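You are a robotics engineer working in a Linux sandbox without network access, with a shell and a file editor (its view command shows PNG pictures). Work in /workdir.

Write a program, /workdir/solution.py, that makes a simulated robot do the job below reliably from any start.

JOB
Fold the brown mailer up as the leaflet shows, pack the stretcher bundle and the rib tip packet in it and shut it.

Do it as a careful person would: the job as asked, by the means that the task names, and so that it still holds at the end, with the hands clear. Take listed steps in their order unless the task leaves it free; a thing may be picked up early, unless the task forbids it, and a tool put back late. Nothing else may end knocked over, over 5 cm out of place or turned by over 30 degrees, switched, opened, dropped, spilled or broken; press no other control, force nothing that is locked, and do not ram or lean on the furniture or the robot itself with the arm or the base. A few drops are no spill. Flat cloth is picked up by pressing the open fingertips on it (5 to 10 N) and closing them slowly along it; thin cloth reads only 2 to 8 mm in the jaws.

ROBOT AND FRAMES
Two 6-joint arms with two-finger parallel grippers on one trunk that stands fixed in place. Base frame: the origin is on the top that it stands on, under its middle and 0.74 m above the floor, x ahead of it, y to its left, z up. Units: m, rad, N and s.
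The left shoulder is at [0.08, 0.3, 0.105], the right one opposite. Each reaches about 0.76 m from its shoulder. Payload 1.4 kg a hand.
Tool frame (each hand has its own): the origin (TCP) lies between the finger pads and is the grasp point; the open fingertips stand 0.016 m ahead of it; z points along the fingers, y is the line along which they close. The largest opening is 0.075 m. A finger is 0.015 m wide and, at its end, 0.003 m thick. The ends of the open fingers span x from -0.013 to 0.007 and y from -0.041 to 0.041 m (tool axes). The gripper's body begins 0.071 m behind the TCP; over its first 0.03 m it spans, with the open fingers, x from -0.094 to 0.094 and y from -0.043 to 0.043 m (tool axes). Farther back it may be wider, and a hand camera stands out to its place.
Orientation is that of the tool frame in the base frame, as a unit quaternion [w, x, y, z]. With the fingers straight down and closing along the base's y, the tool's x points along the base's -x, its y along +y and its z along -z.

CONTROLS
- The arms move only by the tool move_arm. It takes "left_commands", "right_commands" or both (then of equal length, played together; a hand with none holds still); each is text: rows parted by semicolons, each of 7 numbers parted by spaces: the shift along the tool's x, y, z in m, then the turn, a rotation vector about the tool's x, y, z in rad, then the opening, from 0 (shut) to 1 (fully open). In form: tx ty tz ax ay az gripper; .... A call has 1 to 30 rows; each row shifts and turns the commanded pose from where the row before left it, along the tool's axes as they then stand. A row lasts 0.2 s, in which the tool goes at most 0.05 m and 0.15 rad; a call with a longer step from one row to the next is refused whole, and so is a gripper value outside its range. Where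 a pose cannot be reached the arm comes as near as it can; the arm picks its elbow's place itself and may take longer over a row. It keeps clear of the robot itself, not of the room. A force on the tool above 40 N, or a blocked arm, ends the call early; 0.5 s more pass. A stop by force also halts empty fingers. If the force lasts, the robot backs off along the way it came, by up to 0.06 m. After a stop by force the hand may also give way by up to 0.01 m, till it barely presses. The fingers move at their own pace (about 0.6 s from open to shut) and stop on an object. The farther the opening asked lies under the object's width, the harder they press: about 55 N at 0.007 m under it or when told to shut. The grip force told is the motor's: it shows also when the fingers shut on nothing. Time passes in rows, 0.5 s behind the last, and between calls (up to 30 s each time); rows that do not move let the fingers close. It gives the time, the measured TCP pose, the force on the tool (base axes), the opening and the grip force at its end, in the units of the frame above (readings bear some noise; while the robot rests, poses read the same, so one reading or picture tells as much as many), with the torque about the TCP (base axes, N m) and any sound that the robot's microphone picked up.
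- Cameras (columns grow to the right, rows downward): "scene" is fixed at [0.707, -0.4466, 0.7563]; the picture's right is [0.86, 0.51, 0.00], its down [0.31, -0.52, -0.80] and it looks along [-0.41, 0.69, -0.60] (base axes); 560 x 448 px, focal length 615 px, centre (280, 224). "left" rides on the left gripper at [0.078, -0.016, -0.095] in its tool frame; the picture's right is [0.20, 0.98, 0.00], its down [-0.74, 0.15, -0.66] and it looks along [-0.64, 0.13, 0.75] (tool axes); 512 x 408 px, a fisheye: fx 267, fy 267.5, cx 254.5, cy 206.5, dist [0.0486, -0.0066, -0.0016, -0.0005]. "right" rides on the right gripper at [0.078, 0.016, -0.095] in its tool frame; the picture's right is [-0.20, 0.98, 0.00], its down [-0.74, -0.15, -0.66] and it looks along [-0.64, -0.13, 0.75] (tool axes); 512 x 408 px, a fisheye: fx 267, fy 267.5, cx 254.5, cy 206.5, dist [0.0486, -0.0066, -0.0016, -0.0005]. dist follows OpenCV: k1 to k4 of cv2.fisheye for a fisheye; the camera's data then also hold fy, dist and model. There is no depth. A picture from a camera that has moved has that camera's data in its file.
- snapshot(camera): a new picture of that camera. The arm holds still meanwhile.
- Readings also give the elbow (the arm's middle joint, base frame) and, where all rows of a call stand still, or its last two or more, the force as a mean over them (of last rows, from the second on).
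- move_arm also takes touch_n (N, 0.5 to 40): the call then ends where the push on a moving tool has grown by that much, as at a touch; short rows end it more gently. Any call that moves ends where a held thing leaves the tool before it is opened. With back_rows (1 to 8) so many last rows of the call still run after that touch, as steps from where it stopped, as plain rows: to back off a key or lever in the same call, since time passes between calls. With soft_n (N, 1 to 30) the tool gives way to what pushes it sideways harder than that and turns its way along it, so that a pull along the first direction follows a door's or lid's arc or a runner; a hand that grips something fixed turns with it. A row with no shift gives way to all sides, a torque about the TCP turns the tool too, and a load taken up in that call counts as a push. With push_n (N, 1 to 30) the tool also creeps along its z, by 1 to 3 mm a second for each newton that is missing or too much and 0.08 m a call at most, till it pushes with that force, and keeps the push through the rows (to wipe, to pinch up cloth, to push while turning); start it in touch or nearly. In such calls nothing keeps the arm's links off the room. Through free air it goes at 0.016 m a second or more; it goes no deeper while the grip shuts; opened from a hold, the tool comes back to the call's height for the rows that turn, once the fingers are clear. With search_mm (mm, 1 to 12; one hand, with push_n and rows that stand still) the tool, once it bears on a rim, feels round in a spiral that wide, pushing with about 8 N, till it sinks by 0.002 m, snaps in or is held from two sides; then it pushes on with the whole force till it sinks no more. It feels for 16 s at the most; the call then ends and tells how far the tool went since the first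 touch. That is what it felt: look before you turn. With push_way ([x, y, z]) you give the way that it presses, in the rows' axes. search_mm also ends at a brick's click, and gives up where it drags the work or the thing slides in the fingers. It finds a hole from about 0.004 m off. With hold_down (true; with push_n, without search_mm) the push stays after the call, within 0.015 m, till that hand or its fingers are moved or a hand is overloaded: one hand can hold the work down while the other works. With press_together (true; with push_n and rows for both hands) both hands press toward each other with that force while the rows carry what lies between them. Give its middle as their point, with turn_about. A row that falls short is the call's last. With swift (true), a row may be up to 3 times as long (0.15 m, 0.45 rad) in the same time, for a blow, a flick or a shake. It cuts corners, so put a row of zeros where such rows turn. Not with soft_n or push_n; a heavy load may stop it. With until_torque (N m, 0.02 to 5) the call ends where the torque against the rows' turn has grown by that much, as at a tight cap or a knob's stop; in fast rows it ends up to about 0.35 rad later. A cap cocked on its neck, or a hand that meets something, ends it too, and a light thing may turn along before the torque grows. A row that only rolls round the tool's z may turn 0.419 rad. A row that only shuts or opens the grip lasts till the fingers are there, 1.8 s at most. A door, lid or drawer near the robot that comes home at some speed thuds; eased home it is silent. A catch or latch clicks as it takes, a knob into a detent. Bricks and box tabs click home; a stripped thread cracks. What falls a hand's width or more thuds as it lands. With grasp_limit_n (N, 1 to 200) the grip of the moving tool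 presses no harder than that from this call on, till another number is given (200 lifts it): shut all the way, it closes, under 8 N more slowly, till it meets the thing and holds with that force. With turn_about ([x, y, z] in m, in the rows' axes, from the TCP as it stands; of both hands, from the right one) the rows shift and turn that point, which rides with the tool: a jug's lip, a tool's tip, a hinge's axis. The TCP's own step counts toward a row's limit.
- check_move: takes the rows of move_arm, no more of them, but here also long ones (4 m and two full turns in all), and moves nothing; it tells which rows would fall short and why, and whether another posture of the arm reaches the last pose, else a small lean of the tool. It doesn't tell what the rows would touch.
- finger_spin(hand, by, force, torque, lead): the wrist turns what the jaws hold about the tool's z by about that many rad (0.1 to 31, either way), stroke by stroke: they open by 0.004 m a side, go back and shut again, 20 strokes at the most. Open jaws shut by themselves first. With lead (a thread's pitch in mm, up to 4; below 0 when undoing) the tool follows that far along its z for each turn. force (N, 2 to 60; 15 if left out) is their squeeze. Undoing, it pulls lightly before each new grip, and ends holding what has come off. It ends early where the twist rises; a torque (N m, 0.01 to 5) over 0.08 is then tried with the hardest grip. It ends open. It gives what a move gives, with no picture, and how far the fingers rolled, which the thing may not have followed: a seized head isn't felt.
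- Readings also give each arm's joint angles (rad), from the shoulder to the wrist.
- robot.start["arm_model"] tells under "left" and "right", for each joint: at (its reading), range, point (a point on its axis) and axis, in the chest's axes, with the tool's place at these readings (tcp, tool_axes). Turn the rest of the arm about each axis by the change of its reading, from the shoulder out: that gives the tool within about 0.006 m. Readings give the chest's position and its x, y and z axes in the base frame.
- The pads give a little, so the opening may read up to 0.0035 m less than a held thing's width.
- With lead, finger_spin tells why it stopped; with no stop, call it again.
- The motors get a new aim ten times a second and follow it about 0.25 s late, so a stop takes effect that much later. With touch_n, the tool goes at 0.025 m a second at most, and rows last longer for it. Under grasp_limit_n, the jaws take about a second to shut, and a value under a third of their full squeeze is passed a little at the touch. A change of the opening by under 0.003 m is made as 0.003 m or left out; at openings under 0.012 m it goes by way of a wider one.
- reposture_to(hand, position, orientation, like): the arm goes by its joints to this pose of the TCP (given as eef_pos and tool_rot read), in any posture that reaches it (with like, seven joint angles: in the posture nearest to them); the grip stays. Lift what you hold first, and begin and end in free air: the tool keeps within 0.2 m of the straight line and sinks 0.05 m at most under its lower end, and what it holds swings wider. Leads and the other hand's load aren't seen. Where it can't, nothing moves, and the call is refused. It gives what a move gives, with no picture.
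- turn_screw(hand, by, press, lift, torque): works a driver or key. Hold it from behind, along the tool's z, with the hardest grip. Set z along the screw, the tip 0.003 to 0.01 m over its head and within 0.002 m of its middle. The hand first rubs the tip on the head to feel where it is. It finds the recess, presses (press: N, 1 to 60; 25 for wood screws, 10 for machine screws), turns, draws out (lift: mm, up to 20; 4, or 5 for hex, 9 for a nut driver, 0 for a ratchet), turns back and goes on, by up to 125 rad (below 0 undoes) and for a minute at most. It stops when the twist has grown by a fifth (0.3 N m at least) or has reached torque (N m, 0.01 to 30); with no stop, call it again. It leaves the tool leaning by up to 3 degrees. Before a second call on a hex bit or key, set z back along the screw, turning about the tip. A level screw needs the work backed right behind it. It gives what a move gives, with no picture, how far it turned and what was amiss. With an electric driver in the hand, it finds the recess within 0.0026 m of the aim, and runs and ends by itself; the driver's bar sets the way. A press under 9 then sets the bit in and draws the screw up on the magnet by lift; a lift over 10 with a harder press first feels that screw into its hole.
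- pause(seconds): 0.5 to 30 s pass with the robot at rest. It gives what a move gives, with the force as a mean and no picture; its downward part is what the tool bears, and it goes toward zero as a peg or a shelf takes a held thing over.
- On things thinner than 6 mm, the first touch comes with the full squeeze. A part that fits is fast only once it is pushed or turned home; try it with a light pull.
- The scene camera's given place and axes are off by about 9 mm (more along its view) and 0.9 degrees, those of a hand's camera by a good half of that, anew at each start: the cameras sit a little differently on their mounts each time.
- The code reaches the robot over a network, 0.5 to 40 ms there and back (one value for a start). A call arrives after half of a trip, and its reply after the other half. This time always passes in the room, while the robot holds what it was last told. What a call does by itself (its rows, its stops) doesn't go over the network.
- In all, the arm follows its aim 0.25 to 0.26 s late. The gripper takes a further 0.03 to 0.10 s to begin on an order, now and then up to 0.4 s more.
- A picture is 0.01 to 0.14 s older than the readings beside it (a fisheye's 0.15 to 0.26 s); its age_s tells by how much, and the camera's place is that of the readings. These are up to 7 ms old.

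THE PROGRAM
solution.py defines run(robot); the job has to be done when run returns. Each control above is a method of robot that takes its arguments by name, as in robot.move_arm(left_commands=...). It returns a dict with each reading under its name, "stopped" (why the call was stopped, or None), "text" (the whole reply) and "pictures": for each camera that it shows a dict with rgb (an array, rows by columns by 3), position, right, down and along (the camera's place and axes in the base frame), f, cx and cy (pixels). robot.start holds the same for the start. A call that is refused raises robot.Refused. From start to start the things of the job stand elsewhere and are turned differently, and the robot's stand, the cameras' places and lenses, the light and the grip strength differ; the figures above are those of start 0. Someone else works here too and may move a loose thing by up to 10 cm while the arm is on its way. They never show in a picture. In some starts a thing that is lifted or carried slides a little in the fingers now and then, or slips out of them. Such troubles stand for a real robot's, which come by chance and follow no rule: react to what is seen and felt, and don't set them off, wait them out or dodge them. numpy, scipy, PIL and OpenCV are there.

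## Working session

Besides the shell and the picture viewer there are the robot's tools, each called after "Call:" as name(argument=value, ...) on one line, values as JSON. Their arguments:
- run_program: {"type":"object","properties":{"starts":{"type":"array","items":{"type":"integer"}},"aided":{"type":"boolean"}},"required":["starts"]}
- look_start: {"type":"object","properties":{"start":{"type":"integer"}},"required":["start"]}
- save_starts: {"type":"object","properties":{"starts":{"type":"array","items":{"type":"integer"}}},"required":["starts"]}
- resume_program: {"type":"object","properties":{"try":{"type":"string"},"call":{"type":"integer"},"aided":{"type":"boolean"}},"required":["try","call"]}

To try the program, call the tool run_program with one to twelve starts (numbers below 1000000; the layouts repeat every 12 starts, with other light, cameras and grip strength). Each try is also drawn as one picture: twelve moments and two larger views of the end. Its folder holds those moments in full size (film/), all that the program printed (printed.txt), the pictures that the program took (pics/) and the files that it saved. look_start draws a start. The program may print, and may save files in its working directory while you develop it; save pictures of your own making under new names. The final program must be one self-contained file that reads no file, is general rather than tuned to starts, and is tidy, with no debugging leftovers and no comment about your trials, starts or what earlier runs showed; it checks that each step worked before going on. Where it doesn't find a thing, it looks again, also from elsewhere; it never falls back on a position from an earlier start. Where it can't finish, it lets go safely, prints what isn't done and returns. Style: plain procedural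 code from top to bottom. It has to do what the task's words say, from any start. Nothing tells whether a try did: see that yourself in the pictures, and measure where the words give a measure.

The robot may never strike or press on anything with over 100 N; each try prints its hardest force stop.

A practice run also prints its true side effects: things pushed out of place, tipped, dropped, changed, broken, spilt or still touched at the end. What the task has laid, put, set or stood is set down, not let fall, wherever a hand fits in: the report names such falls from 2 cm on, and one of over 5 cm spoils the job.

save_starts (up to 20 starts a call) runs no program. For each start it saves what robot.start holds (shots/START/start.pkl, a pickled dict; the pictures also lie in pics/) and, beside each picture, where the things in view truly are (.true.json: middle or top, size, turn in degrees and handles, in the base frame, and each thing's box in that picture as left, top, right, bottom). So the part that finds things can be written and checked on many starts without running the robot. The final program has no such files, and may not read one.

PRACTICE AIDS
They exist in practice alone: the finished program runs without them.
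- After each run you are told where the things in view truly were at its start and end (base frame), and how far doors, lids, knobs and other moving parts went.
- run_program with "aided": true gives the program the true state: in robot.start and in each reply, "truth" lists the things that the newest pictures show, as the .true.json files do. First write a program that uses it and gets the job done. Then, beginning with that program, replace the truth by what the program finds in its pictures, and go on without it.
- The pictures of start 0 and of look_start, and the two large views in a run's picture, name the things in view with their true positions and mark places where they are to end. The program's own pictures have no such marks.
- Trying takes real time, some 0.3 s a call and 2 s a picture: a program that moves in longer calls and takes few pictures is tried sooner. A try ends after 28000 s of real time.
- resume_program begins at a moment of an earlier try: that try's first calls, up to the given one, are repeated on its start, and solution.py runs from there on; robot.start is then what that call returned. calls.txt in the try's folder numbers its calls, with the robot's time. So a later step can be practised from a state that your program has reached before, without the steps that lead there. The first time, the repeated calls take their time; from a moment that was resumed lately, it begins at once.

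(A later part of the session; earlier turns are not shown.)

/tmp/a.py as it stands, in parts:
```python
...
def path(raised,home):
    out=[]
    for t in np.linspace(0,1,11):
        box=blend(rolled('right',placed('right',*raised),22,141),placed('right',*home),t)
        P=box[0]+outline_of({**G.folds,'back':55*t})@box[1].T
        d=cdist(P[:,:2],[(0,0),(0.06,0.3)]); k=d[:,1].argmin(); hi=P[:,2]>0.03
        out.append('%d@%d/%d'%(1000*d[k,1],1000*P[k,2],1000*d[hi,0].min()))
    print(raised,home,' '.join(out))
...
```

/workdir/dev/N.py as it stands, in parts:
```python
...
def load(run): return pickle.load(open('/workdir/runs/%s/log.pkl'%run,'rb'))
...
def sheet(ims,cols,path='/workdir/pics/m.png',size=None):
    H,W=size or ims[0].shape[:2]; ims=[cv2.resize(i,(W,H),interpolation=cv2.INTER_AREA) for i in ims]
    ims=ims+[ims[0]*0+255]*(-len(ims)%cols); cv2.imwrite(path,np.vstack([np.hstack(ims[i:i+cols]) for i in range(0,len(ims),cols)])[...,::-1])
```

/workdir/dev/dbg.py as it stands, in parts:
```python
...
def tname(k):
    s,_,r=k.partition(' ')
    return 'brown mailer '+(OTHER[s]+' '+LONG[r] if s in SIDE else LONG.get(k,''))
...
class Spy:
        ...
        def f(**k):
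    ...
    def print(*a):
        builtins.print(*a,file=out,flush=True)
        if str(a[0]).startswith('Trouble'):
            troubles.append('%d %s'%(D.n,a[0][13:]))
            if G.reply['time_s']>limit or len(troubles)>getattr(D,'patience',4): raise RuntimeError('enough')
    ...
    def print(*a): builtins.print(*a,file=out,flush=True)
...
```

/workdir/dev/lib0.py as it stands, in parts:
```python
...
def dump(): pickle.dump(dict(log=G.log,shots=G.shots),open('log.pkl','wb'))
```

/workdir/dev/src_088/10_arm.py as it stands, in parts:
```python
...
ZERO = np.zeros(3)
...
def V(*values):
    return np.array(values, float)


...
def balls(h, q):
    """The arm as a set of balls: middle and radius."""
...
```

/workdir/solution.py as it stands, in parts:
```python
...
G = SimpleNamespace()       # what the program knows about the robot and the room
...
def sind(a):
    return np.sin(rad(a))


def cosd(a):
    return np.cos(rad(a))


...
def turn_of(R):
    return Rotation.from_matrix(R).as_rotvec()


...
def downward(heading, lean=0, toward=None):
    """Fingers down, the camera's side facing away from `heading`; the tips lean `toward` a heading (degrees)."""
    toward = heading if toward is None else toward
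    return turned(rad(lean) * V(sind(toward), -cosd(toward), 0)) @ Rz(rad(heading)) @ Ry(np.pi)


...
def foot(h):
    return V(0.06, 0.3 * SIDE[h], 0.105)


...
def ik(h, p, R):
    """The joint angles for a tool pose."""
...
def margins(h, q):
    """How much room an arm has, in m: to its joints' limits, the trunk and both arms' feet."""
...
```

```bash
cd /workdir/dev && cat > c16.py <<'E'
import sys; sys.path.insert(0,'/workdir/dev')
from N import *
for p in sys.argv[1:]:
  for r in sorted(glob.glob('/workdir/runs/%s_start*'%p)):
    try: L=load(r.split('/')[-1])
    except Exception: continue
    S=[s['n'] for s in L['shots'] if s['tag']=='the lid']
    if not S: continue
    out=[];c0=None
    for e in L['log']:
        if e['n']>S[0]:
            t=e['truth']; l=t[tname('lid')]['now']; lt=t[tname('tuck')]['now']; c=V(*t['brown mailer']['centre'])
            if l>8 and c0 is None: c0=c
            if 44<l<72 and c0 is not None: out.append('%.0f/%.0f(%d)'%(l,lt,1000*np.linalg.norm(c-c0)))
            if l>75: break
    print(r[14:],' '.join(out[:8]))
E
python3 c16.py 086 087 088; cat dry.py | head -60
```

```text
087_start168 46/113(0) 52/110(0) 61/108(3) 69/108(13) 70/106(13) 70/105(13) 70/105(13) 70/104(13)
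087_start170 47/113(0) 51/112(0) 57/112(0) 67/110(10) 70/111(10) 69/111(9)
087_start171 46/113(0) 49/112(1) 56/112(1) 64/111(6) 68/111(6) 69/110(6)
087_start172 45/120(0) 52/120(0) 58/120(0) 63/120(0) 70/116(0) 72/110(0) 71/103(0)
087_start173 48/116(2) 53/115(5) 58/115(10) 62/114(12) 68/110(11) 68/109(11) 71/102(12)
087_start174 47/111(1) 50/111(1) 57/110(1) 66/110(10) 69/110(10) 69/109(10)
087_start175 50/111(0) 52/110(0) 58/110(0) 66/109(9) 69/110(9) 69/109(9)
087_start176 44/118(1) 48/118(1) 54/118(1) 61/118(1) 66/118(0) 71/115(0)
087_start177 48/110(0) 50/110(0) 57/109(1) 66/108(11) 68/108(11) 69/107(11)
087_start178 50/110(1) 53/110(143) 57/109(145) 63/108(146) 67/108(146) 69/106(146) 72/102(146) 71/102(147)
087_start179 44/118(5) 46/118(5) 52/118(5) 65/116(4) 70/115(4) 71/114(4)
088_start169 48/106(0) 52/105(0) 57/104(0) 57/104(0) 57/107(0) 68/106(5) 69/104(5)
088_start178 48/112(3) 51/110(3) 58/110(4) 64/110(4) 68/109(5) 69/108(6)
088_start60 45/121(1) 47/121(1) 54/121(1) 62/120(1)
088_start64 44/116(3) 51/116(3) 61/115(3) 68/114(8) 68/114(9) 69/113(9)
088_start65 49/106(0) 51/105(0) 57/105(0) 57/105(0) 57/106(0) 57/108(0) 57/108(0) 57/108(0)
088_start69 46/116(1) 48/115(0) 55/115(0) 63/114(0) 70/113(5) 70/113(5)
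088_start70 48/109(0) 53/108(0) 59/107(0) 68/106(13) 68/104(13) 68/104(13) 67/104(13) 67/104(13)
088_start73 48/120(4) 58/119(3) 63/118(3) 68/115(3) 71/109(3) 70/103(3)
088_start82 46/126(5) 58/124(5) 64/122(5) 67/121(5) 71/115(5) 71/105(4)
088_start85 46/120(1) 53/120(1) 60/120(1) 64/120(1) 72/116(0) 72/113(0) 70/104(1)
088_start94 46/118(1) 52/118(1) 59/118(1) 64/118(1) 70/114(1) 72/103(1)
"""dry run of the steps on each layout: reach, arm-arm gap, gap to the goods board"""
import sys
from N import *
import N
LAY={0:(.405,.257,.204,52,(.125,.55,-177),(.268,.552,94)),1:(.305,.209,-.174,92,(.059,.146,-179),(.202,.144,92)),2:(.355,.21,.158,59,(.123,.602,104),(.154,.462,15)),
3:(.355,.202,.228,82,(.144,.534,-124),(.228,.649,147)),4:(.355,.231,.214,75,(.092,.596,126),(.172,.478,37)),5:(.308,.166,.118,87,(.071,.634,77),(.034,.496,-12)),
6:(.358,.213,.127,96,(.155,.599,43),(.048,.504,-46)),7:(.358,.179,.129,113,(.109,.504,-178),(.252,.505,93)),8:(.405,.236,.198,77,(.196,.577,160),(.329,.523,71)),
9:(.405,.242,.159,69,(.211,.468,-124),(.296,.584,147)),10:(.355,.238,-.134,110,(.125,.153,-172),(.267,.168,99)),11:(.355,.242,.194,78,(.154,.603,115),(.21,.471,26))}
REC=[]
def play(tracks,**o):
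    for aims in zip(*tracks.values()):
        for h,a in zip(tracks,aims):
            G.aim[h]=a._replace(grip=None); G.grip[h]=G.grip[h] if a.grip is None else a.grip
        REC.append((D.tag,sys._getframe(1).f_code.co_name if sys._getframe(1).f_code.co_name not in('move',) else sys._getframe(3).f_code.co_name,tuple(tracks),dict(G.aim),dict(G.grip),G.box,dict(G.folds)))
    G.heard+='click'
    return True
def swing(h,aim,load=0): play({h:[aim]})
N.play=play; N.swing=swing; N.park=lambda h:swing(h,parked(h)); N.tool=lambda h:G.aim[h][:2]; N.width=lambda h:0.075*G.grip[h] or 0.007; N.observe=lambda *a,**k:None; N.look=lambda n:None; N.sight=N.check_pinch=N.search_good=N.find_mailer=lambda *a,**k:None; N.follow=lambda h,aims,*a:N.go(h,*aims) or True; G.robot=SimpleNamespace(pause=lambda **k:{'left_gripper_force':0,'right_gripper_force':0}); N.drag_to_edge=lambda:setattr(G,'box',N.edge_place()); N.st=lambda *a:None; N.print=lambda *a,**k:PL.append('%s %d,%d,%d:%d'%(D.tag[4:],*a[1][:2],a[2],a[3])) if 'place' in a[0] and (a[3] or a[2]) else None; PL=[]
def board(k):
    b,p=LAY[k][4:]; B=Rz(rad(b[2])); c=V(b[0],b[1],0)-0.045*B[:,0]-V(0.01,0,0); return c,B
def setup(k):
    e,x,y,yaw,b,p=LAY[k]; G.edge=e-0.008; G.box=(V(x-0.01,y,0),Rz(rad(yaw-90))); G.folds=dict.fromkeys(PANELS,0); G.holder=None; PL.clear(); G.first='right' if y>0 else 'left'; G.heard=''
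    G.parking=dict(left=50,right=50); G.offset={h:np.zeros(6) for h in SIDE}; G.aim={h:parked(h) for h in SIDE}; G.grip={h:1.0 for h in SIDE}
    G.goods={'rib tip packet':(V(p[0]-.01,p[1],.019),Rz(rad(p[2]))),'stretcher bundle':(V(b[0]-.01,b[1],.018),Rz(rad(b[2])))}; find_goods()
    REC.clear()
def board_balls(k,goods):
    c,B=board(k); g=np.stack(np.meshgrid(np.linspace(-.13,.13,27),np.linspace(-.05,.05,11),0.004),-1).reshape(-1,3)
    out=[np.column_stack([c+g@B.T,np.full(len(g),.005)])]
    for n,(p,R) in goods.items():
        s=GOODS[n].size; g=np.stack(np.meshgrid(np.linspace(-s[0]/2+.005,s[0]/2-.005,14),np.linspace(-s[1]/2+.005,s[1]/2-.005,4),.004),-1).reshape(-1,3)
        out.append(np.column_stack([p+g@R.T,np.full(len(g),.005)]))
    return np.vstack(out)
def run_layout(k,steps=None,detail=False):
    setup(k); goods=dict(G.goods)
    tags=[]
    for n,step,args,_ in N.steps():
        D.tag=n; tags.append(n)
        if step is N.pack_good:
            name=max(G.goods,key=finger_room); set_down_at(OTHER[G.first], packing_place())
            h,pose,hold,way=best_grip(name,mailer_balls())
            for a in (gripping(pose,*hold,.6),gripping(packed_pose(name,way),*hold)): play({h:[shifted(a,0.085*Z),a]})
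            swing(h,parked(h)); del G.goods[name]; continue
        try: step(*args)
        except Failed as e: print('fail',n,e)
    out={}
    for tag,fn,hands,aims,grips,box,folds in REC:
        o=out.setdefault(tag,[(9,''),(9,''),(9,''),9]); G.box,G.folds=box,folds
        packed=tags.index(tag)>=8
        bb=board_balls(k,{} if packed else goods)
        for h in hands:
            o[0]=min(o[0],(room(h,aims[h]),h[0]+':'+fn))
            if 'good' not in tag:
                e=G.edge; G.edge=-9; o[2]=min(o[2],(clearance(h,ik(h,aims[h].p,aims[h].R),grips[h],bb),h[0]+':'+fn)); G.edge=e
        o[1]=min(o[1],(apart(aims['left'],aims['right']),fn))
        P=panel_poses(box,folds); pts=rim_in_room(P,slice(None))[0]
        if not detail or 1: o[3]=min(o[3],(cdist(pts[::3],bb[:,:3]).min()-0.0065))
    return out
if __name__=='__main__':
    for k in map(int,sys.argv[2:]):
        lim=float(sys.argv[1]); s=''
```

```bash
cd /workdir/dev && cat > c17.py <<'E'
import sys; sys.path.insert(0,'/workdir/dev')
from N import *
for p in sys.argv[1:]:
  for r in sorted(glob.glob('/workdir/runs/%s_start*'%p)):
    try: L=load(r.split('/')[-1])
    except Exception: continue
    S=[s['n'] for s in L['shots'] if s['tag']=='the lid']
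    if not S: continue
    T=lambda e,k:e['truth'][tname(k)]['now']
    before=[e for e in L['log'] if e['n']<S[0] and tname('tuck') in e['truth']]; after=[e for e in L['log'] if e['n']>=S[0]]
    if not before: continue
    print(r[14:],'max tuck',max(T(e,'tuck') for e in before),'rest',T(before[-1],'tuck'),'max in lid',max(T(e,'tuck') for e in after),'wings',T(before[-1],'left wing'),T(before[-1],'right wing'),'lid last',[T(e,'lid') for e in after[-7:]],L['shots'][-1]['truth'][tname('lid')]['now'],'fw',T(after[-1],'front'),'bw',T(after[-1],'back'))
E
python3 c17.py 087 088
```

```text
087_start168 max tuck 119.9 rest 59.2 max in lid 112.6 wings 89.0 88.6 lid last [86.7, 91.3, 91.3, 91.3, 91.3, 91.3, 91.3] 91.3 fw 89.2 bw 91.2
087_start170 max tuck 124.3 rest 61.7 max in lid 113.0 wings 90.0 88.6 lid last [85.7, 91.3, 91.3, 91.3, 91.3, 91.3, 91.3] 91.3 fw 89.2 bw 91.2
087_start171 max tuck 116.2 rest 57.1 max in lid 112.6 wings 89.5 89.2 lid last [86.1, 91.3, 91.3, 91.3, 91.3, 91.3, 91.3] 91.3 fw 89.2 bw 91.2
087_start172 max tuck 118.0 rest 58.7 max in lid 120.0 wings 88.4 88.5 lid last [82.5, 88.5, 89.6, 89.6, 89.6, 89.6, 89.6] 89.6 fw 89.1 bw 91.2
087_start173 max tuck 121.0 rest 59.7 max in lid 117.0 wings 88.5 88.9 lid last [79.3, 89.5, 91.3, 91.3, 91.3, 91.3, 91.3] 91.3 fw 89.2 bw 91.2
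087_start174 max tuck 124.2 rest 61.4 max in lid 111.3 wings 88.4 88.6 lid last [91.3, 91.3, 91.3, 91.3, 91.3, 91.3, 91.3] 91.3 fw 89.2 bw 91.2
087_start175 max tuck 126.4 rest 62.9 max in lid 110.7 wings 88.8 88.4 lid last [91.3, 91.3, 91.3, 91.3, 91.3, 91.3, 91.3] 91.3 fw 89.2 bw 91.2
087_start176 max tuck 120.0 rest 59.5 max in lid 118.4 wings 88.5 90.7 lid last [91.3, 91.3, 91.3, 91.3, 91.3, 91.3, 91.3] 91.3 fw 89.2 bw 91.2
087_start177 max tuck 122.5 rest 60.8 max in lid 109.8 wings 89.0 88.7 lid last [87.3, 91.3, 91.3, 91.3, 91.3, 91.3, 91.3] 91.3 fw 89.2 bw 91.2
087_start178 max tuck 119.6 rest 59.2 max in lid 110.3 wings 89.0 88.9 lid last [85.5, 91.3, 91.3, 91.3, 91.3, 91.3, 91.3] 91.3 fw 89.2 bw 91.2
087_start179 max tuck 127.5 rest 63.8 max in lid 118.2 wings 88.2 89.2 lid last [91.3, 91.3, 91.3, 91.3, 91.3, 91.3, 91.3] 91.3 fw 89.2 bw 91.2
088_start169 max tuck 124.7 rest 61.9 max in lid 106.9 wings 88.5 89.0 lid last [91.3, 91.3, 91.3, 91.3, 91.3, 91.3, 91.3] 91.3 fw 89.2 bw 91.2
088_start178 max tuck 117.7 rest 58.3 max in lid 112.1 wings 88.6 88.3 lid last [91.3, 91.3, 91.3, 91.3, 91.3, 91.3, 91.3] 91.3 fw 89.2 bw 91.2
088_start60 max tuck 114.7 rest 56.2 max in lid 120.8 wings 88.5 88.9 lid last [86.0, 91.3, 91.3, 91.3, 91.3, 91.3, 91.3] 91.3 fw 89.2 bw 91.2
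088_start64 max tuck 122.9 rest 60.6 max in lid 116.5 wings 88.1 89.1 lid last [91.3, 91.3, 91.3, 91.3, 91.3, 91.3, 91.3] 91.3 fw 89.2 bw 91.2
088_start65 max tuck 116.2 rest 57.2 max in lid 108.1 wings 88.6 88.6 lid last [91.4, 91.5, 91.5, 91.5, 91.5, 91.5, 91.5] 91.5 fw 89.3 bw 91.0
088_start69 max tuck 122.5 rest 61.6 max in lid 115.5 wings 88.6 88.5 lid last [85.6, 91.3, 91.3, 91.3, 91.3, 91.3, 91.3] 91.3 fw 89.2 bw 91.2
088_start70 max tuck 120.0 rest 59.6 max in lid 109.3 wings 88.7 89.0 lid last [52.6, 59.1, 67.6, 68.1, 67.9, 67.0, 67.0] 48.2 fw 88.1 bw 91.1
088_start73 max tuck 123.5 rest 61.6 max in lid 120.2 wings 90.7 88.8 lid last [85.4, 91.3, 91.3, 91.3, 91.3, 91.3, 91.3] 91.3 fw 89.2 bw 91.2
088_start82 max tuck 121.4 rest 60.1 max in lid 125.6 wings 88.6 88.8 lid last [78.5, 84.8, 87.8, 87.7, 87.7, 87.7, 87.7] 87.7 fw 89.1 bw 91.2
088_start85 max tuck 124.2 rest 62.3 max in lid 120.2 wings 88.7 88.8 lid last [84.7, 91.3, 91.3, 91.3, 91.3, 91.3, 91.3] 91.3 fw 89.2 bw 91.2
088_start94 max tuck 136.3 rest 68.8 max in lid 118.1 wings 88.7 88.3 lid last [82.3, 88.1, 88.4, 88.5, 88.5, 88.5, 88.5] 88.5 fw 89.2 bw 91.2
```

```bash
cd /workdir && for r in 088_start82 088_start94 087_start172 088_start60; do echo $r; grep -B16 "== 13" runs/$r/log.txt | cut -c1-150 | paste - - | cut -c1-190; done
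```

```text
088_start82
   lid angle 71 r 68	361 follow [0. 0. 0.] box 279,-35,0 th 2 |l=67 | l tip [31 15 74] err [ 5  0 -2] 1deg w47.6
   lid angle 73 r 68	362 follow [-0.8 -0.1  0.3] box 279,-35,0 th 2 |l=71 lt=115 | l tip [33 15 75] err [ 4  0 -2] 1deg w48.8
   lid angle 75 r 67	363 follow [-1.4 -0.   0.9] box 278,-35,0 th 2 |lt=105 | l tip [33 16 76] err [-2  1 -2] 3deg w58.4
   lid angle 74 r 61	364 follow [-1.3  0.2  1.4] box 278,-35,0 th 2 |lt=103 | l tip [29 16 76] err [-10   1  -3] 5deg w66.4
   lid angle 75 r 52	365 follow [0.1 0.2 1.4] box 278,-35,0 th 2 |l=78 lt=99 | l tip [30 17 71] err [-13   2   0] 4deg w70.0
   lid angle 80 r 50	366 follow [ 2.2 -0.7 -0.1] box 282,-37,0 th 2 |l=85 lt=94 | l tip [35 15 68] err [-8  1  3] 3deg w70.0
   lid angle 85 r 55	367 follow [ 3.8 -1.7 -2.1] box 282,-37,0 th 2 |fw=88 l=88 lt=92 | l tip [37 16 67] err [-7  1  2] 3deg w69.6
   lid angle 87 r 56	   371 S 382/398 m0.03 moved 9 err [-2 -3  0] 0.7 
371 == 13 the lid done t=877 box 282,-37,0 th 2 |fw=89? bw=91? l=88? lt=92? Lfe=90? Lbe=90? Low=90? Lwt=83? Liw=96? Llw=89? Rfe=90? Rbe=90? Row=90 Rwt	
088_start94
   lid angle 69 r 66	373 follow [0. 0. 0.] box 278,-29,0 th 1 |l=70 lt=114 | l tip [31 15 72] err [ 5  0 -3] 1deg w48.4
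   lid angle 74 r 67	374 follow [-0.6  0.2  0.8] box 278,-29,0 th 1 |l=74 lt=106 | l tip [33 15 73] err [ 4  0 -4] 1deg w48.4
   lid angle 77 r 66	375 follow [-1.2  0.7  2. ] box 278,-29,0 th 1 |l=72 lt=103 | l tip [29 16 75] err [-5  1 -3] 3deg w58.0
   lid angle 74 r 58	376 follow [-0.6  1.1  2.8] box 278,-29,0 th 1 | | l tip [25 18 76] err [-14   3  -3] 5deg w66.1
   lid angle 75 r 49	377 follow [1.4 0.6 2.2] box 281,-30,0 th 1 |l=82 lt=97 | l tip [31 19 69] err [-12   4  -2] 4deg w70.3
   lid angle 84 r 51	378 follow [ 3.1 -0.6  1.2] box 291,-35,0 th 1 |l=88 lt=92 | l tip [42 14 67] err [-2 -1  2] 1deg w70.3
   lid angle 88 r 61	379 follow [ 3.7 -1.   0.3] box 291,-35,0 th 1 | | l tip [42 15 67] err [-2  0  2] 1deg w70.3
   lid angle 89 r 60	   383 S 416/429 m0.03 moved 18 err [ 1 -1  0] -0.1 l-6
383 == 13 the lid done t=881 box 291,-35,0 th 1 |fw=89? bw=91? l=88? lt=91? Lfe=90? Lbe=90? Low=90? Lwt=82? Liw=97? Llw=89? Rfe=90? Rbe=90? Row=90 Rwt	
087_start172
   lid angle 68 r 65	351 follow [0. 0. 0.] box 274,36,0 th -2 |l=70 lt=116 | r tip [ 30 -14  73] err [ 4  1 -3] 1deg w47.9
   lid angle 74 r 66	352 follow [-0.5 -0.4  0.9] box 274,36,0 th -2 |l=72 lt=110 | r tip [ 32 -15  74] err [ 3  0 -3] 1deg w49.0
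   lid angle 75 r 65	353 follow [-0.9 -0.8  1.8] box 274,36,0 th -2 |lt=103 | r tip [ 30 -18  76] err [-4 -3 -3] 3deg w58.5
   lid angle 74 r 58	354 follow [-0.4 -0.6  2.1] box 274,36,0 th -2 |l=74 | r tip [ 26 -21  75] err [-13  -5  -4] 5deg w66.6
   lid angle 76 r 49	355 follow [1.5 0.5 1.3] box 274,36,0 th -2 |l=82 lt=96 | r tip [ 30 -21  68] err [-13  -6  -3] 4deg w69.7
   lid angle 84 r 49	356 follow [ 3.6  2.1 -0.1] box 286,41,0 th -2 |l=88 lt=91 | r tip [ 42 -15  66] err [-2  0  1] 1deg w69.7
   lid angle 89 r 61	357 follow [ 4.2  2.6 -0.9] box 286,41,0 th -2 |fw=89 | r tip [ 42 -15  65] err [-2  0  0] 1deg w69.7
   lid angle 90 r 61	   361 S 391/402 m0.02 moved 18 err [2 0 0] 0.8 l-9
361 == 13 the lid done t=838 box 286,41,0 th -2 |fw=89? bw=91? l=90? lt=90? Lfe=90? Lbe=90? Low=90 Lwt=81 Liw=98 Llw=89 Rfe=90? Rbe=90? Row=90? Rwt=85	
088_start60
   lid angle 70 r 58	352 follow [0. 0. 0.] box 256,30,0 th -5 | | r tip [ 21 -18  73] err [-5 -2 -2] 2deg w47.8
   lid angle 70 r 58	353 follow [0.7 0.2 0.5] box 257,30,0 th -5 |fw=88 l=76 lt=109 | r tip [ 24 -18  72] err [-5 -2 -5] 2deg w51.2
   lid angle 74 r 57	354 follow [ 1.2 -0.   1.5] box 258,29,0 th -4 |lt=105 | r tip [ 23 -18  73] err [-10  -3  -5] 5deg w58.6
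   lid angle 73 r 52	355 follow [ 2.5 -0.2  2.2] box 271,25,0 th -2 |fw=89 l=85 lt=94 | r tip [ 37 -19  72] err [-2 -4 -7] 3deg w65.8
   lid angle 83 r 59	356 follow [ 2.5 -0.2  3.3] box 271,25,0 th -2 | | r tip [ 39 -20  72] err [-4 -4  0] 2deg w70.0
   lid angle 83 r 59	357 follow [3.4 1.5 1.9] box 274,28,0 th -2 |l=91 lt=88 | r tip [ 42 -16  68] err [-2 -1  4] 1deg w70.0
   lid angle 87 r 62	358 follow [4.  2.8 0.1] box 274,28,0 th -2 | | r tip [ 42 -16  68] err [-2 -1  3] 1deg w70.0
   lid angle 88 r 61	   362 S 427/433 m0.03 moved 15 err [8 0 0] 2.1 l-8
362 == 13 the lid done t=819 box 274,28,0 th -3 |fw=89? bw=91? l=91? lt=88? Lfe=90? Lbe=90? Low=90 Lwt=82 Liw=98 Llw=89 Rfe=90? Rbe=90? Row=90? Rwt=82	
```

```bash
cd /workdir && cat dev/mk && cat dev/x0.py && cat > dev/x3.py <<'E'

def run(robot):
    G.robot=robot; G.reply=robot.start; rng=np.random.default_rng(1); out=[]; h='left'
    p0,R0=V(0.2,0.16,0.16),downward(-45)
    x,y,z,w=Rotation.from_matrix(R0).as_quat().tolist()
    G.reply=robot.reposture_to(hand=h,position=p0.tolist(),orientation=[w,x,y,z])
    p1,R1=V(0.26,0.5,0.16),downward(45)
    for part in (0,1):
        if part:
            p0,R0=p1,R1; x,y,z,w=Rotation.from_matrix(R0).as_quat().tolist()
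            G.reply=robot.reposture_to(hand=h,position=p0.tolist(),orientation=[w,x,y,z])
        n=0
        while n<(900,400)[part]:
            a=rng.uniform(-105,-40) if not part else rng.uniform(40,105); r=rng.uniform(0.125,0.23)
            p=foot(h)*[1,1,0]+r*V(cosd(a),sind(a),0)+0.02*Z
            R=downward(a+rng.uniform(-115,115),rng.uniform(0,28),rng.uniform(0,360))
            q=ik(h,p,R); m=margins(h,q)
            if m[:12].min()<0.005 or not -0.015<m[12:].min()<0.035 or margins(h,ik(h,p+0.12*Z,R))[:12].min()<0: continue
            mid=foot(h)*[1,1,0]+0.25*V(cosd(a*0.7),sind(a*0.7),0)+0.14*Z
            poses=[(mid,R)]+[(p+d*Z,R) for d in (0.12,0.08,0.04,0)]
            rows=[];c,C=p0,R0
            for b,B in poses: rows.append(' '.join('%.6f'%v for v in [*C.T@(b-c),*turn_of(C.T@B),0.7])); c,C=b,B
            try: rep=robot.check_move(left_commands=';'.join(rows))
            except robot.Refused as e: rep={'text':'REF '+str(e)}
            out.append((poses,rep['text'])); n+=1
            if n<4: print(rep)
    pickle.dump(out,open('probe.pkl','wb'))
E
cp solution.py /tmp/sol_keep.py; dev/mk dev/x3.py
```

```text
#!/bin/bash
# practice build: src + dbg + experiment file
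cd /workdir; cat src/[1-8]*.py dev/dbg.py "$@" > solution.py; python3 -m py_compile solution.py
def linger():
    G.reply=G.robot.pause(seconds=30); look('scene')
def run(robot): practice(robot,extra=[linger])
D.patience=2
```

Call:
run_program(starts=[61])

```text
start 61: the program ran to its end; ended at 40 s after 1302 calls; force stops 0; side effects: none; picture: runs/089_start61/film.png
truly, at the start (base frame, m): brown mailer middle [0.209, -0.174, 0.002], turned 92.0 degrees; stretcher bundle middle [0.059, 0.146, 0.018], turned -179.0 degrees; brown mailer inside top [0.205, -0.174, 0.003], turned 92.0 degrees; rib tip packet middle [0.202, 0.144, 0.019], turned 92.0 degrees; brown mailer left front ear middle [0.298, -0.292, 0.002], turned to -0.0 degrees (shut 90.0, open 0.0); brown mailer front wall middle [0.294, -0.171, 0.002], turned to -0.0 degrees (shut 90.0, open 0.0); brown mailer left outer wall middle [0.214, -0.306, 0.002], turned to -0.0 degrees (shut 90.0, open 0.0); brown mailer left wall top middle [0.215, -0.341, 0.002], turned to 0.0 degrees (shut 90.0, open 0.0); brown mailer left inner wall middle [0.216, -0.375, 0.002], turned to 0.0 degrees (shut 90.0, open 0.0); brown mailer left back ear middle [0.129, -0.298, 0.002], turned to 0.0 degrees (shut 90.0, open 0.0); brown mailer right front ear middle [0.289, -0.05, 0.002], turned to -0.0 degrees (shut 90.0, open 0.0); brown mailer back wall middle [0.124, -0.177, 0.002], turned to -0.0 degrees (shut 90.0, open 0.0); brown mailer right outer wall middle [0.205, -0.041, 0.002], turned to -0.0 degrees (shut 90.0, open 0.0); goods board middle [0.104, 0.146, 0.005], turned 89.0 degrees; brown mailer right inner wall middle [0.202, 0.028, 0.002], turned to 0.0 degrees (shut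 90.0, open 0.0); brown mailer right wall top middle [0.203, -0.006, 0.002], turned to 0.0 degrees (shut 90.0, open 0.0)
truly, at the end (base frame, m): brown mailer middle [0.209, -0.174, 0.002], turned 92.0 degrees; stretcher bundle middle [0.059, 0.146, 0.018], turned -179.0 degrees; brown mailer inside top [0.205, -0.174, 0.003], turned 92.0 degrees; rib tip packet middle [0.202, 0.144, 0.019], turned 92.0 degrees; brown mailer left front ear middle [0.298, -0.292, 0.002], turned to -0.0 degrees (shut 90.0, open 0.0); brown mailer front wall middle [0.294, -0.171, 0.002], turned to -0.0 degrees (shut 90.0, open 0.0); brown mailer left outer wall middle [0.214, -0.306, 0.002], turned to -0.0 degrees (shut 90.0, open 0.0); brown mailer left wall top middle [0.215, -0.341, 0.002], turned to 0.0 degrees (shut 90.0, open 0.0); brown mailer left inner wall middle [0.216, -0.375, 0.002], turned to 0.0 degrees (shut 90.0, open 0.0); brown mailer left back ear middle [0.129, -0.298, 0.002], turned to 0.0 degrees (shut 90.0, open 0.0); brown mailer right front ear middle [0.289, -0.05, 0.002], turned to -0.0 degrees (shut 90.0, open 0.0); brown mailer back wall middle [0.124, -0.177, 0.002], turned to -0.0 degrees (shut 90.0, open 0.0); brown mailer right outer wall middle [0.205, -0.041, 0.002], turned to -0.0 degrees (shut 90.0, open 0.0); brown mailer right wall top middle [0.203, -0.006, 0.002], turned to 0.0 degrees (shut 90.0, open 0.0); brown mailer left lid wing middle [0.044, -0.292, 0.002], turned to 0.0 degrees (shut 90.0, open 0.0); brown mailer right back ear middle [0.121, -0.055, 0.002], turned to 0.0 degrees (shut 90.0, open 0.0)
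truly, parts that move: brown mailer left front ear turns from 90 (shut) to 0 (open) degrees: -0 at the start, -0 to -0 on the way, -0 at the end; brown mailer front wall turns from 90 (shut) to 0 (open) degrees: -0 at the start, -0 to -0 on the way, -0 at the end; brown mailer left outer wall turns from 90 (shut) to 0 (open) degrees: -0 at the start, -0 to -0 on the way, -0 at the end; brown mailer left wall top turns from 90 (shut) to 0 (open) degrees: 0 at the start, 0 to 0 on the way, 0 at the end; brown mailer left inner wall turns from 90 (shut) to 0 (open) degrees: 0 at the start, 0 to 0 on the way, 0 at the end; brown mailer left back ear turns from 90 (shut) to 0 (open) degrees: 0 at the start, 0 to 0 on the way, 0 at the end; brown mailer right front ear turns from 90 (shut) to 0 (open) degrees: -0 at the start, -0 to -0 on the way, -0 at the end; brown mailer back wall turns from 90 (shut) to 0 (open) degrees: -0 at the start, -0 to -0 on the way, -0 at the end
{'stopped': None, 'text': 'every row is in reach', 'every row is in reach': '', 'pictures': {}}
{'stopped': None, 'text': 'every row is in reach', 'every row is in reach': '', 'pictures': {}}
{'stopped': None, 'text': 'every row is in reach', 'every row is in reach': '', 'pictures': {}}
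{'stopped': None, 'text': 'left hand would fall short: row 1 (row 1: joint 6 at its end (1 is at the shoulder); short by 0.001 m and 0.07 rad; another posture of the arm reaches the last pose)', 'left hand would fall short': 'row 1 (row 1: joint 6 at its end (1 is at the shoulder); short by 0.001 m and 0.07 rad; another posture of the arm reaches the last pose)', 'pictures': {}}
{'stopped': None, 'text': 'every row is in reach', 'every row is in reach': '', 'pictures': {}}
{'stopped': None, 'text': 'left hand would fall short: row 1 (row 1: joint 4 at its end (1 is at the shoulder); short by 0.011 m and 0.07 rad; another posture of the arm reaches the last pose)', 'left hand would fall short': 'row 1 (row 1: joint 4 at its end (1 is at the shoulder); short by 0.011 m and 0.07 rad; another posture of the arm reaches the last pose)', 'pictures': {}}
```

```bash
cd /workdir && dev/mk dev/x0.py && cd dev && cat > c18.py <<'E'
import sys; sys.path.insert(0,'/workdir/dev')
from N import *
np.set_printoptions(linewidth=220,suppress=True,precision=3)
P=pickle.load(open('/workdir/runs/089_start61/probe.pkl','rb')); h='left'
from collections import Counter
rows=[]; C=Counter()
for poses,text in P:
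    bad={int(m[0]):m[1] for m in re.findall(r'row (\d+): ([^;]+);',text)}
    C[tuple(sorted((k,v[:22]) for k,v in bad.items()))]+=1
    if 1 in bad and 'body' in bad[1]: continue
    for k in range(2,6):
        if k in bad and 'body' not in bad[k]: break
        rows.append((poses[k-1],k in bad))
        if k in bad: break
print(C.most_common(14)); print([t for _,t in P if 'body' in t][:3])
pickle.dump(rows,open('/tmp/rows.pkl','wb')); print(len(rows),sum(r[1] for r in rows))
M=np.array([margins(h,ik(h,*r[0]))[12:14] for r in rows]); y=np.array([r[1] for r in rows])
for j,nm in enumerate(('pole','foot')):
    for lo in np.arange(-0.015,0.04,0.005):
        s=(M[:,j]>=lo)&(M[:,j]<lo+.005)&(M[:,1-j]>0.03)
        print(nm,round(lo,3),s.sum(),y[s].sum())
E
python3 c18.py
```

```text
[((), 881), (((5, 'the arm would meet the'),), 186), (((4, 'the arm would meet the'),), 117), (((1, 'joint 4 at its end (1 '),), 58), (((1, 'joint 6 at its end (1 '),), 48), (((2, 'the arm would meet the'),), 8), (((1, 'joint 4, 6 at its end '),), 2)]
["left hand would fall short: row 5 (row 5: the arm would meet the robot's body; short by 0.005 m and 0.0 rad; no clear posture reaches the last pose from here; it does with the tool turned by [0.192, 0.175, -0.052] rad about the base axes)", "left hand would fall short: row 5 (row 5: the arm would meet the robot's body; short by 0.012 m and 0.0 rad; no clear posture reaches the last pose from here; it does with the tool turned by [0.122, 0.227, 0.017] rad about the base axes)", "left hand would fall short: row 5 (row 5: the arm would meet the robot's body; short by 0.006 m and 0.0 rad; no clear posture reaches the last pose from here; it does with the tool turned by [0.122, 0.209, 0.07] rad about the base axes)"]
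5059 311
pole -0.015 76 6
pole -0.01 55 4
pole -0.005 50 5
pole 0.0 59 7
pole 0.005 63 4
pole 0.01 72 2
pole 0.015 52 0
pole 0.02 80 1
pole 0.025 72 0
pole 0.03 56 0
pole 0.035 12 0
foot -0.015 357 25
foot -0.01 344 26
foot -0.005 427 38
foot 0.0 363 28
foot 0.005 439 26
foot 0.01 360 19
foot 0.015 370 14
foot 0.02 356 13
foot 0.025 407 5
foot 0.03 340 2
foot 0.035 0 0
```

```bash
cd /workdir/dev && cat > c19.py <<'E'
import sys; sys.path.insert(0,'/workdir/dev')
from N import *
np.set_printoptions(linewidth=220,suppress=True,precision=3)
P=pickle.load(open('/workdir/runs/089_start61/probe.pkl','rb')); h='left'
rows=pickle.load(open('/tmp/rows.pkl','rb'))
y=np.array([r[1] for r in rows]); Q=np.array([ik(h,*r[0]) for r in rows]); T=np.array([r[0][0] for r in rows])
B=np.array([balls(h,q) for q in Q])
def auc(x): 
    o=np.argsort(x); c=np.cumsum(y[o]); err=(np.arange(1,len(y)+1)-c)+(y.sum()-c); return err.min(),x[o][err.argmin()]
for j in range(6): print('q',j,auc(Q[:,j]),auc(-Q[:,j]))
for j in range(B.shape[1]):
    print(j,[ (e,round(t,3)) for e,t in (auc(np.linalg.norm(B[:,j,:3]-(foot(h)*[1,1,0]+z*Z),axis=1)) for z in (0,0.05,0.105))])
import cv2
im=np.full((800,800,3),255,np.uint8)
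for q,b in zip(Q,y): cv2.circle(im,(int((q[2]-2.0)*700),int((q[3]-0.3)*600)),2,(0,0,255) if b else (0,160,0),-1)
cv2.imwrite('/workdir/pics/m.png',im)
E
python3 c19.py
```

```text
q 0 (np.int64(312), np.float64(-2.3106985964345843)) (np.int64(310), np.float64(-2.417256283446829))
q 1 (np.int64(312), np.float64(-0.733421607757266)) (np.int64(312), np.float64(-0.23836000804613877))
q 2 (np.int64(312), np.float64(1.7095157863320378)) (np.int64(311), np.float64(-2.7935610708630905))
q 3 (np.int64(312), np.float64(0.45939936987066465)) (np.int64(311), np.float64(-1.5343873519279563))
q 4 (np.int64(312), np.float64(1.0876321710931323)) (np.int64(312), np.float64(-2.044831101305152))
q 5 (np.int64(312), np.float64(-2.01203348285138)) (np.int64(312), np.float64(-1.945505552543889))
0 [(np.int64(312), np.float64(0.339)), (np.int64(312), np.float64(0.296)), (np.int64(312), np.float64(0.251))]
1 [(np.int64(310), np.float64(0.305)), (np.int64(310), np.float64(0.257)), (np.int64(311), np.float64(0.207))]
2 [(np.int64(311), np.float64(0.277)), (np.int64(311), np.float64(0.227)), (np.int64(311), np.float64(0.173))]
3 [(np.int64(311), np.float64(0.256)), (np.int64(311), np.float64(0.208)), (np.int64(311), np.float64(0.154))]
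4 [(np.int64(310), np.float64(0.258)), (np.int64(311), np.float64(0.207)), (np.int64(311), np.float64(0.162))]
5 [(np.int64(304), np.float64(0.284)), (np.int64(307), np.float64(0.246)), (np.int64(308), np.float64(0.217))]
6 [(np.int64(309), np.float64(0.21)), (np.int64(309), np.float64(0.174)), (np.int64(307), np.float64(0.155))]
7 [(np.int64(301), np.float64(0.206)), (np.int64(302), np.float64(0.175)), (np.int64(307), np.float64(0.147))]
8 [(np.int64(307), np.float64(0.187)), (np.int64(309), np.float64(0.143)), (np.int64(308), np.float64(0.139))]
9 [(np.int64(297), np.float64(0.183)), (np.int64(288), np.float64(0.166)), (np.int64(287), np.float64(0.144))]
10 [(np.int64(312), np.float64(0.131)), (np.int64(312), np.float64(0.109)), (np.int64(312), np.float64(0.103))]
11 [(np.int64(312), np.float64(0.154)), (np.int64(311), np.float64(0.133)), (np.int64(309), np.float64(0.114))]
12 [(np.int64(279), np.float64(0.175)), (np.int64(281), np.float64(0.155)), (np.int64(303), np.float64(0.14))]
13 [(np.int64(302), np.float64(0.155)), (np.int64(296), np.float64(0.137)), (np.int64(312), np.float64(0.126))]
```

View /workdir/pics/m.png

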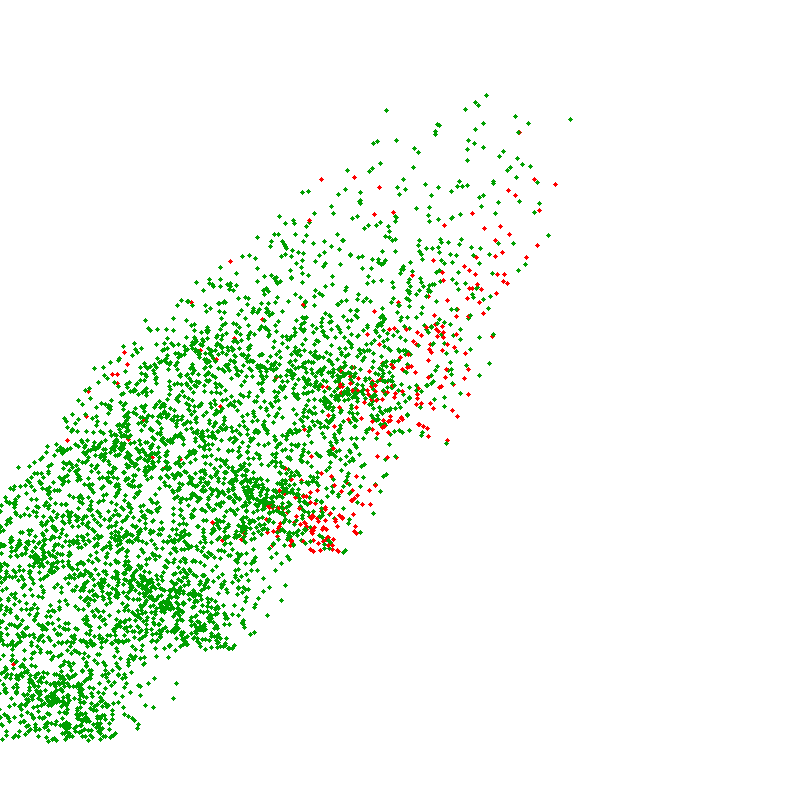

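```bash
cd /workdir/dev && cat > c19.py <<'E'
import sys; sys.path.insert(0,'/workdir/dev')
from N import *
h='left'
rows=pickle.load(open('/tmp/rows.pkl','rb'))
y=np.array([r[1] for r in rows]); T=np.array([r[0][0] for r in rows])
ims=[]
for z in (0.02,0.06,0.14):
    im=np.full((1000,500,3),255,np.uint8); f=lambda p:(int((p[0]+0.05)*1800),int((0.57-p[1])*1800))
    for r in rows:
        p,R=r[0]
        if abs(p[2]-z)<0.01:
            c=(255,0,0) if r[1] else (0,160,0)
            cv2.circle(im,f(p),3,c,-1)
            if r[1]: cv2.line(im,f(p-0.012*R[:,1]),f(p+0.012*R[:,1]),c,1)
    cv2.circle(im,f(foot(h)),20,(0,0,0),2); cv2.circle(im,f(ZERO),20,(0,0,0),2); ims.append(im)
sheet(ims,3)
E
python3 c19.py
```

```text
(no output)
```

View /workdir/pics/m.png

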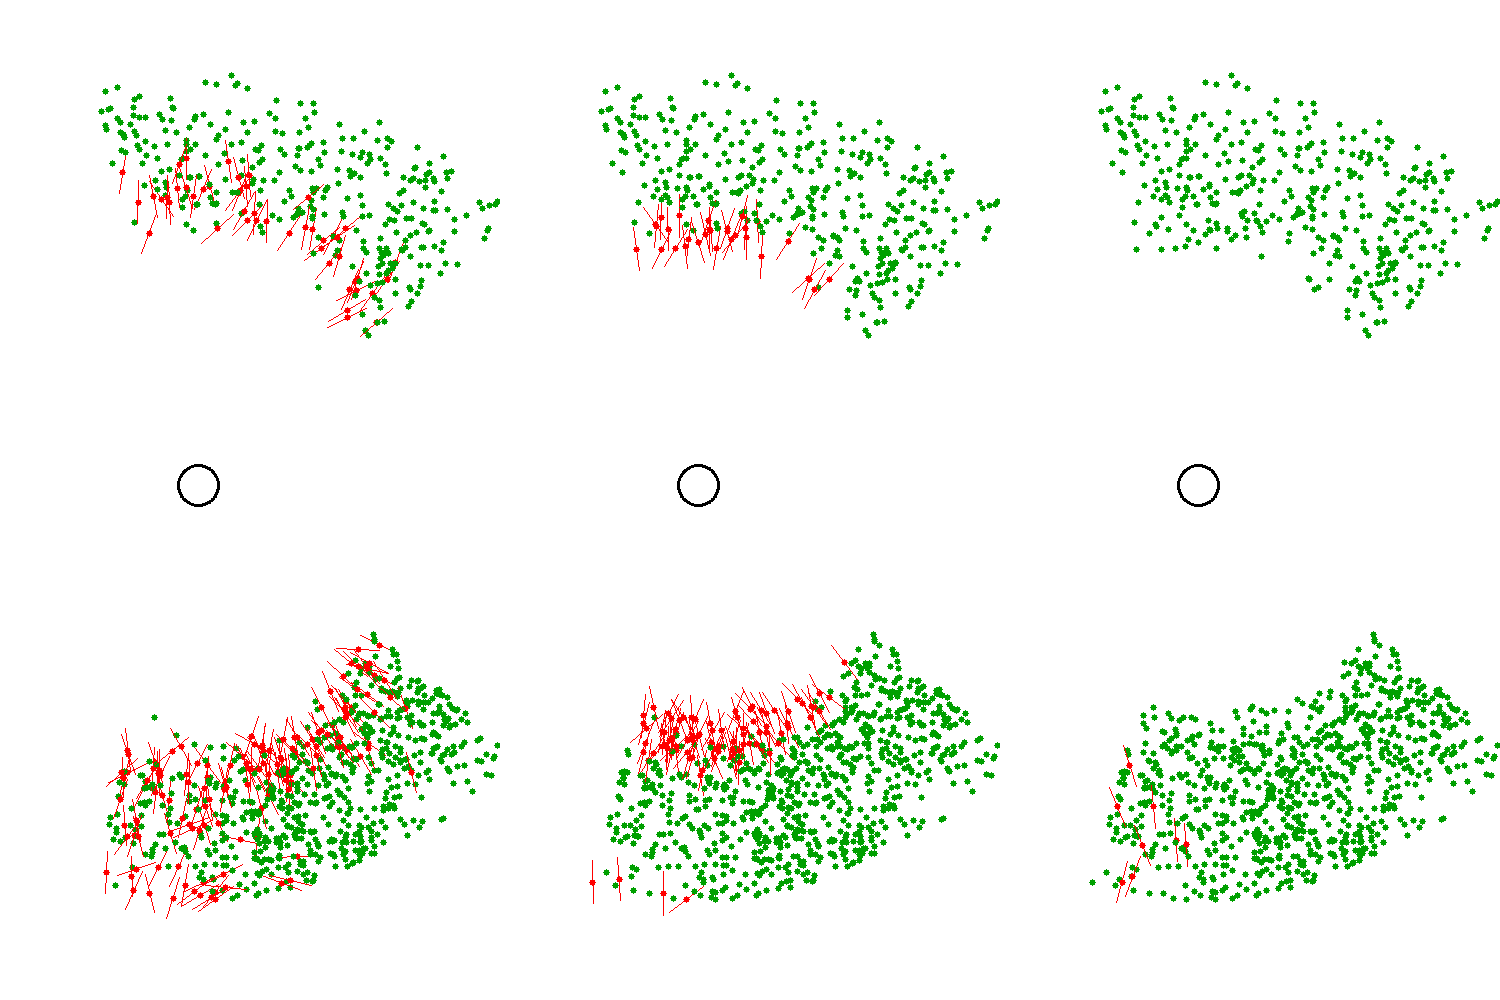

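```bash
cd /workdir/dev && cat > c19.py <<'E'
import sys; sys.path.insert(0,'/workdir/dev')
from N import *
from scipy.optimize import minimize
np.set_printoptions(linewidth=220,suppress=True,precision=3)
h='left'
rows=pickle.load(open('/tmp/rows.pkl','rb'))
y=np.array([r[1] for r in rows]); T=np.array([r[0][0] for r in rows]); R=np.array([r[0][1] for r in rows])
M=np.array([margins(h,ik(h,*r[0]))[12:14] for r in rows])
s=(M[:,0]>0.03); ys=y[s]; Ts=T[s]; Rs=R[s]; print(s.sum(),ys.sum())
def dist(v,T,R):
    L,x0,z0=v[:3]; out=[]
    for x,yy,z,r in v[3:].reshape(-1,4):
        for sg in (1,-1):
            P=T+R@V(x,sg*yy,z)
            out.append(np.sqrt((P[:,0]-x0)**2+np.maximum(0,np.abs(P[:,1]-0.3)-L)**2+(P[:,2]-z0)**2)-r)
    return np.min(out,0)
def loss(v,w): d=dist(v,Ts,Rs); return np.logaddexp(0,np.where(ys,d,-d)/w).sum()
for v0 in (V(.06,.06,.02,0,.03,-.03,.09),V(.06,.06,.02,0,.03,-.02,.08,-.04,.03,-.08,.09),V(.06,.06,.02,0,.03,-.0,.06,-.04,.03,-.08,.09,-.02,.03,-.04,.09)):
    v=v0
    for w in (0.004,0.002,0.001): v=minimize(lambda u:loss(u/100,w),v*100,method='BFGS').x/100
    d=dist(v,Ts,Rs); print(v,'errors',((d<0)!=ys).sum(),'worst missed',np.sort(d[ys])[-5:],'worst false',np.sort(d[~ys])[:5])
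    pickle.dump(v,open('/tmp/v%d.pkl'%len(v),'wb'))
E
python3 c19.py
```

```text
3807 196
[ 0.065  0.061  0.06  -0.011  0.021 -0.051  0.083] errors 87 worst missed [0.011 0.012 0.012 0.015 0.015] worst false [-0.035 -0.019 -0.018 -0.014 -0.014]
[ 0.067  0.062  0.028 -0.     0.037  0.001  0.06  -0.019  0.019 -0.07   0.1  ] errors 59 worst missed [0.005 0.007 0.007 0.008 0.008] worst false [-0.028 -0.019 -0.018 -0.015 -0.015]
[ 0.072  0.062  0.031 -0.004  0.029  0.001  0.062 -0.063  0.07  -0.05   0.043  0.     0.05  -0.043  0.056] errors 50 worst missed [0.004 0.004 0.004 0.006 0.006] worst false [-0.026 -0.018 -0.012 -0.01  -0.01 ]
```

```bash
cd /workdir/dev && cat > c19.py <<'E'
import sys; sys.path.insert(0,'/workdir/dev')
from N import *
from scipy.optimize import minimize
np.set_printoptions(linewidth=220,suppress=True,precision=3)
h='left'
rows=pickle.load(open('/tmp/rows.pkl','rb'))
y=np.array([r[1] for r in rows]); T=np.array([r[0][0] for r in rows]); R=np.array([r[0][1] for r in rows])
M=np.array([margins(h,ik(h,*r[0]))[12:14] for r in rows])
s=(M[:,0]>0.04)&(T[:,2]<0.11); ys=y[s]; Ts=T[s]; Rs=R[s]; print(s.sum(),ys.sum())
def dist(v,T,R):
    L,a,z0=v[:3]; out=[]
    for x,yy,z,r in v[3:].reshape(-1,4):
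        for sg in (1,-1):
            P=T+R@V(x,sg*yy,z)
            out.append(np.sqrt(np.maximum(0,np.abs(P[:,0]-0.06)-a)**2+np.maximum(0,np.abs(P[:,1]-0.3)-L)**2+np.maximum(0,P[:,2]-z0)**2)-r)
    return np.min(out,0)
def loss(v,w): d=dist(v,Ts,Rs); return np.logaddexp(0,np.where(ys,d,-d)/w).sum()
rng=np.random.default_rng(0)
for n in (1,2,3):
  best=(1e9,)
  for k in range(6):
    v=np.r_[.09,.03,.05,np.ravel([(rng.uniform(-.05,0),rng.uniform(.02,.05),rng.uniform(-.09,0),.04) for _ in range(n)])]
    for w in (0.006,0.003,0.001): r=minimize(lambda u:loss(u/100,w),v*100,method='BFGS',options=dict(maxiter=80)); v=r.x/100
    best=min(best,(r.fun,v),key=lambda b:b[0])
  v=best[1]; d=dist(v,Ts,Rs); print(round(best[0]),v,'errors',((d<0)!=ys).sum(),'worst missed',np.sort(d[ys])[-5:],'worst false',np.sort(d[~ys])[:5])
  pickle.dump(v,open('/tmp/v%d.pkl'%n,'wb'))
E
time python3 c19.py
```

```text
2678 176
436 [ 0.045 -0.017  0.054 -0.009  0.024 -0.051  0.105] errors 75 worst missed [0.011 0.014 0.015 0.015 0.017] worst false [-0.034 -0.02  -0.016 -0.015 -0.014]
293 [ 0.065  0.001  0.027  0.001  0.041  0.003  0.058 -0.018  0.021 -0.07   0.1  ] errors 59 worst missed [0.005 0.007 0.008 0.009 0.009] worst false [-0.031 -0.019 -0.018 -0.016 -0.014]
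197 [ 0.066 -0.003  0.028 -0.002  0.034  0.004  0.064  0.     0.052 -0.044  0.063 -0.067  0.078 -0.047  0.042] errors 45 worst missed [0.004 0.004 0.005 0.005 0.006] worst false [-0.03  -0.021 -0.013 -0.01  -0.008]
real	0m54.648s
user	0m54.710s
sys	0m0.080s
```

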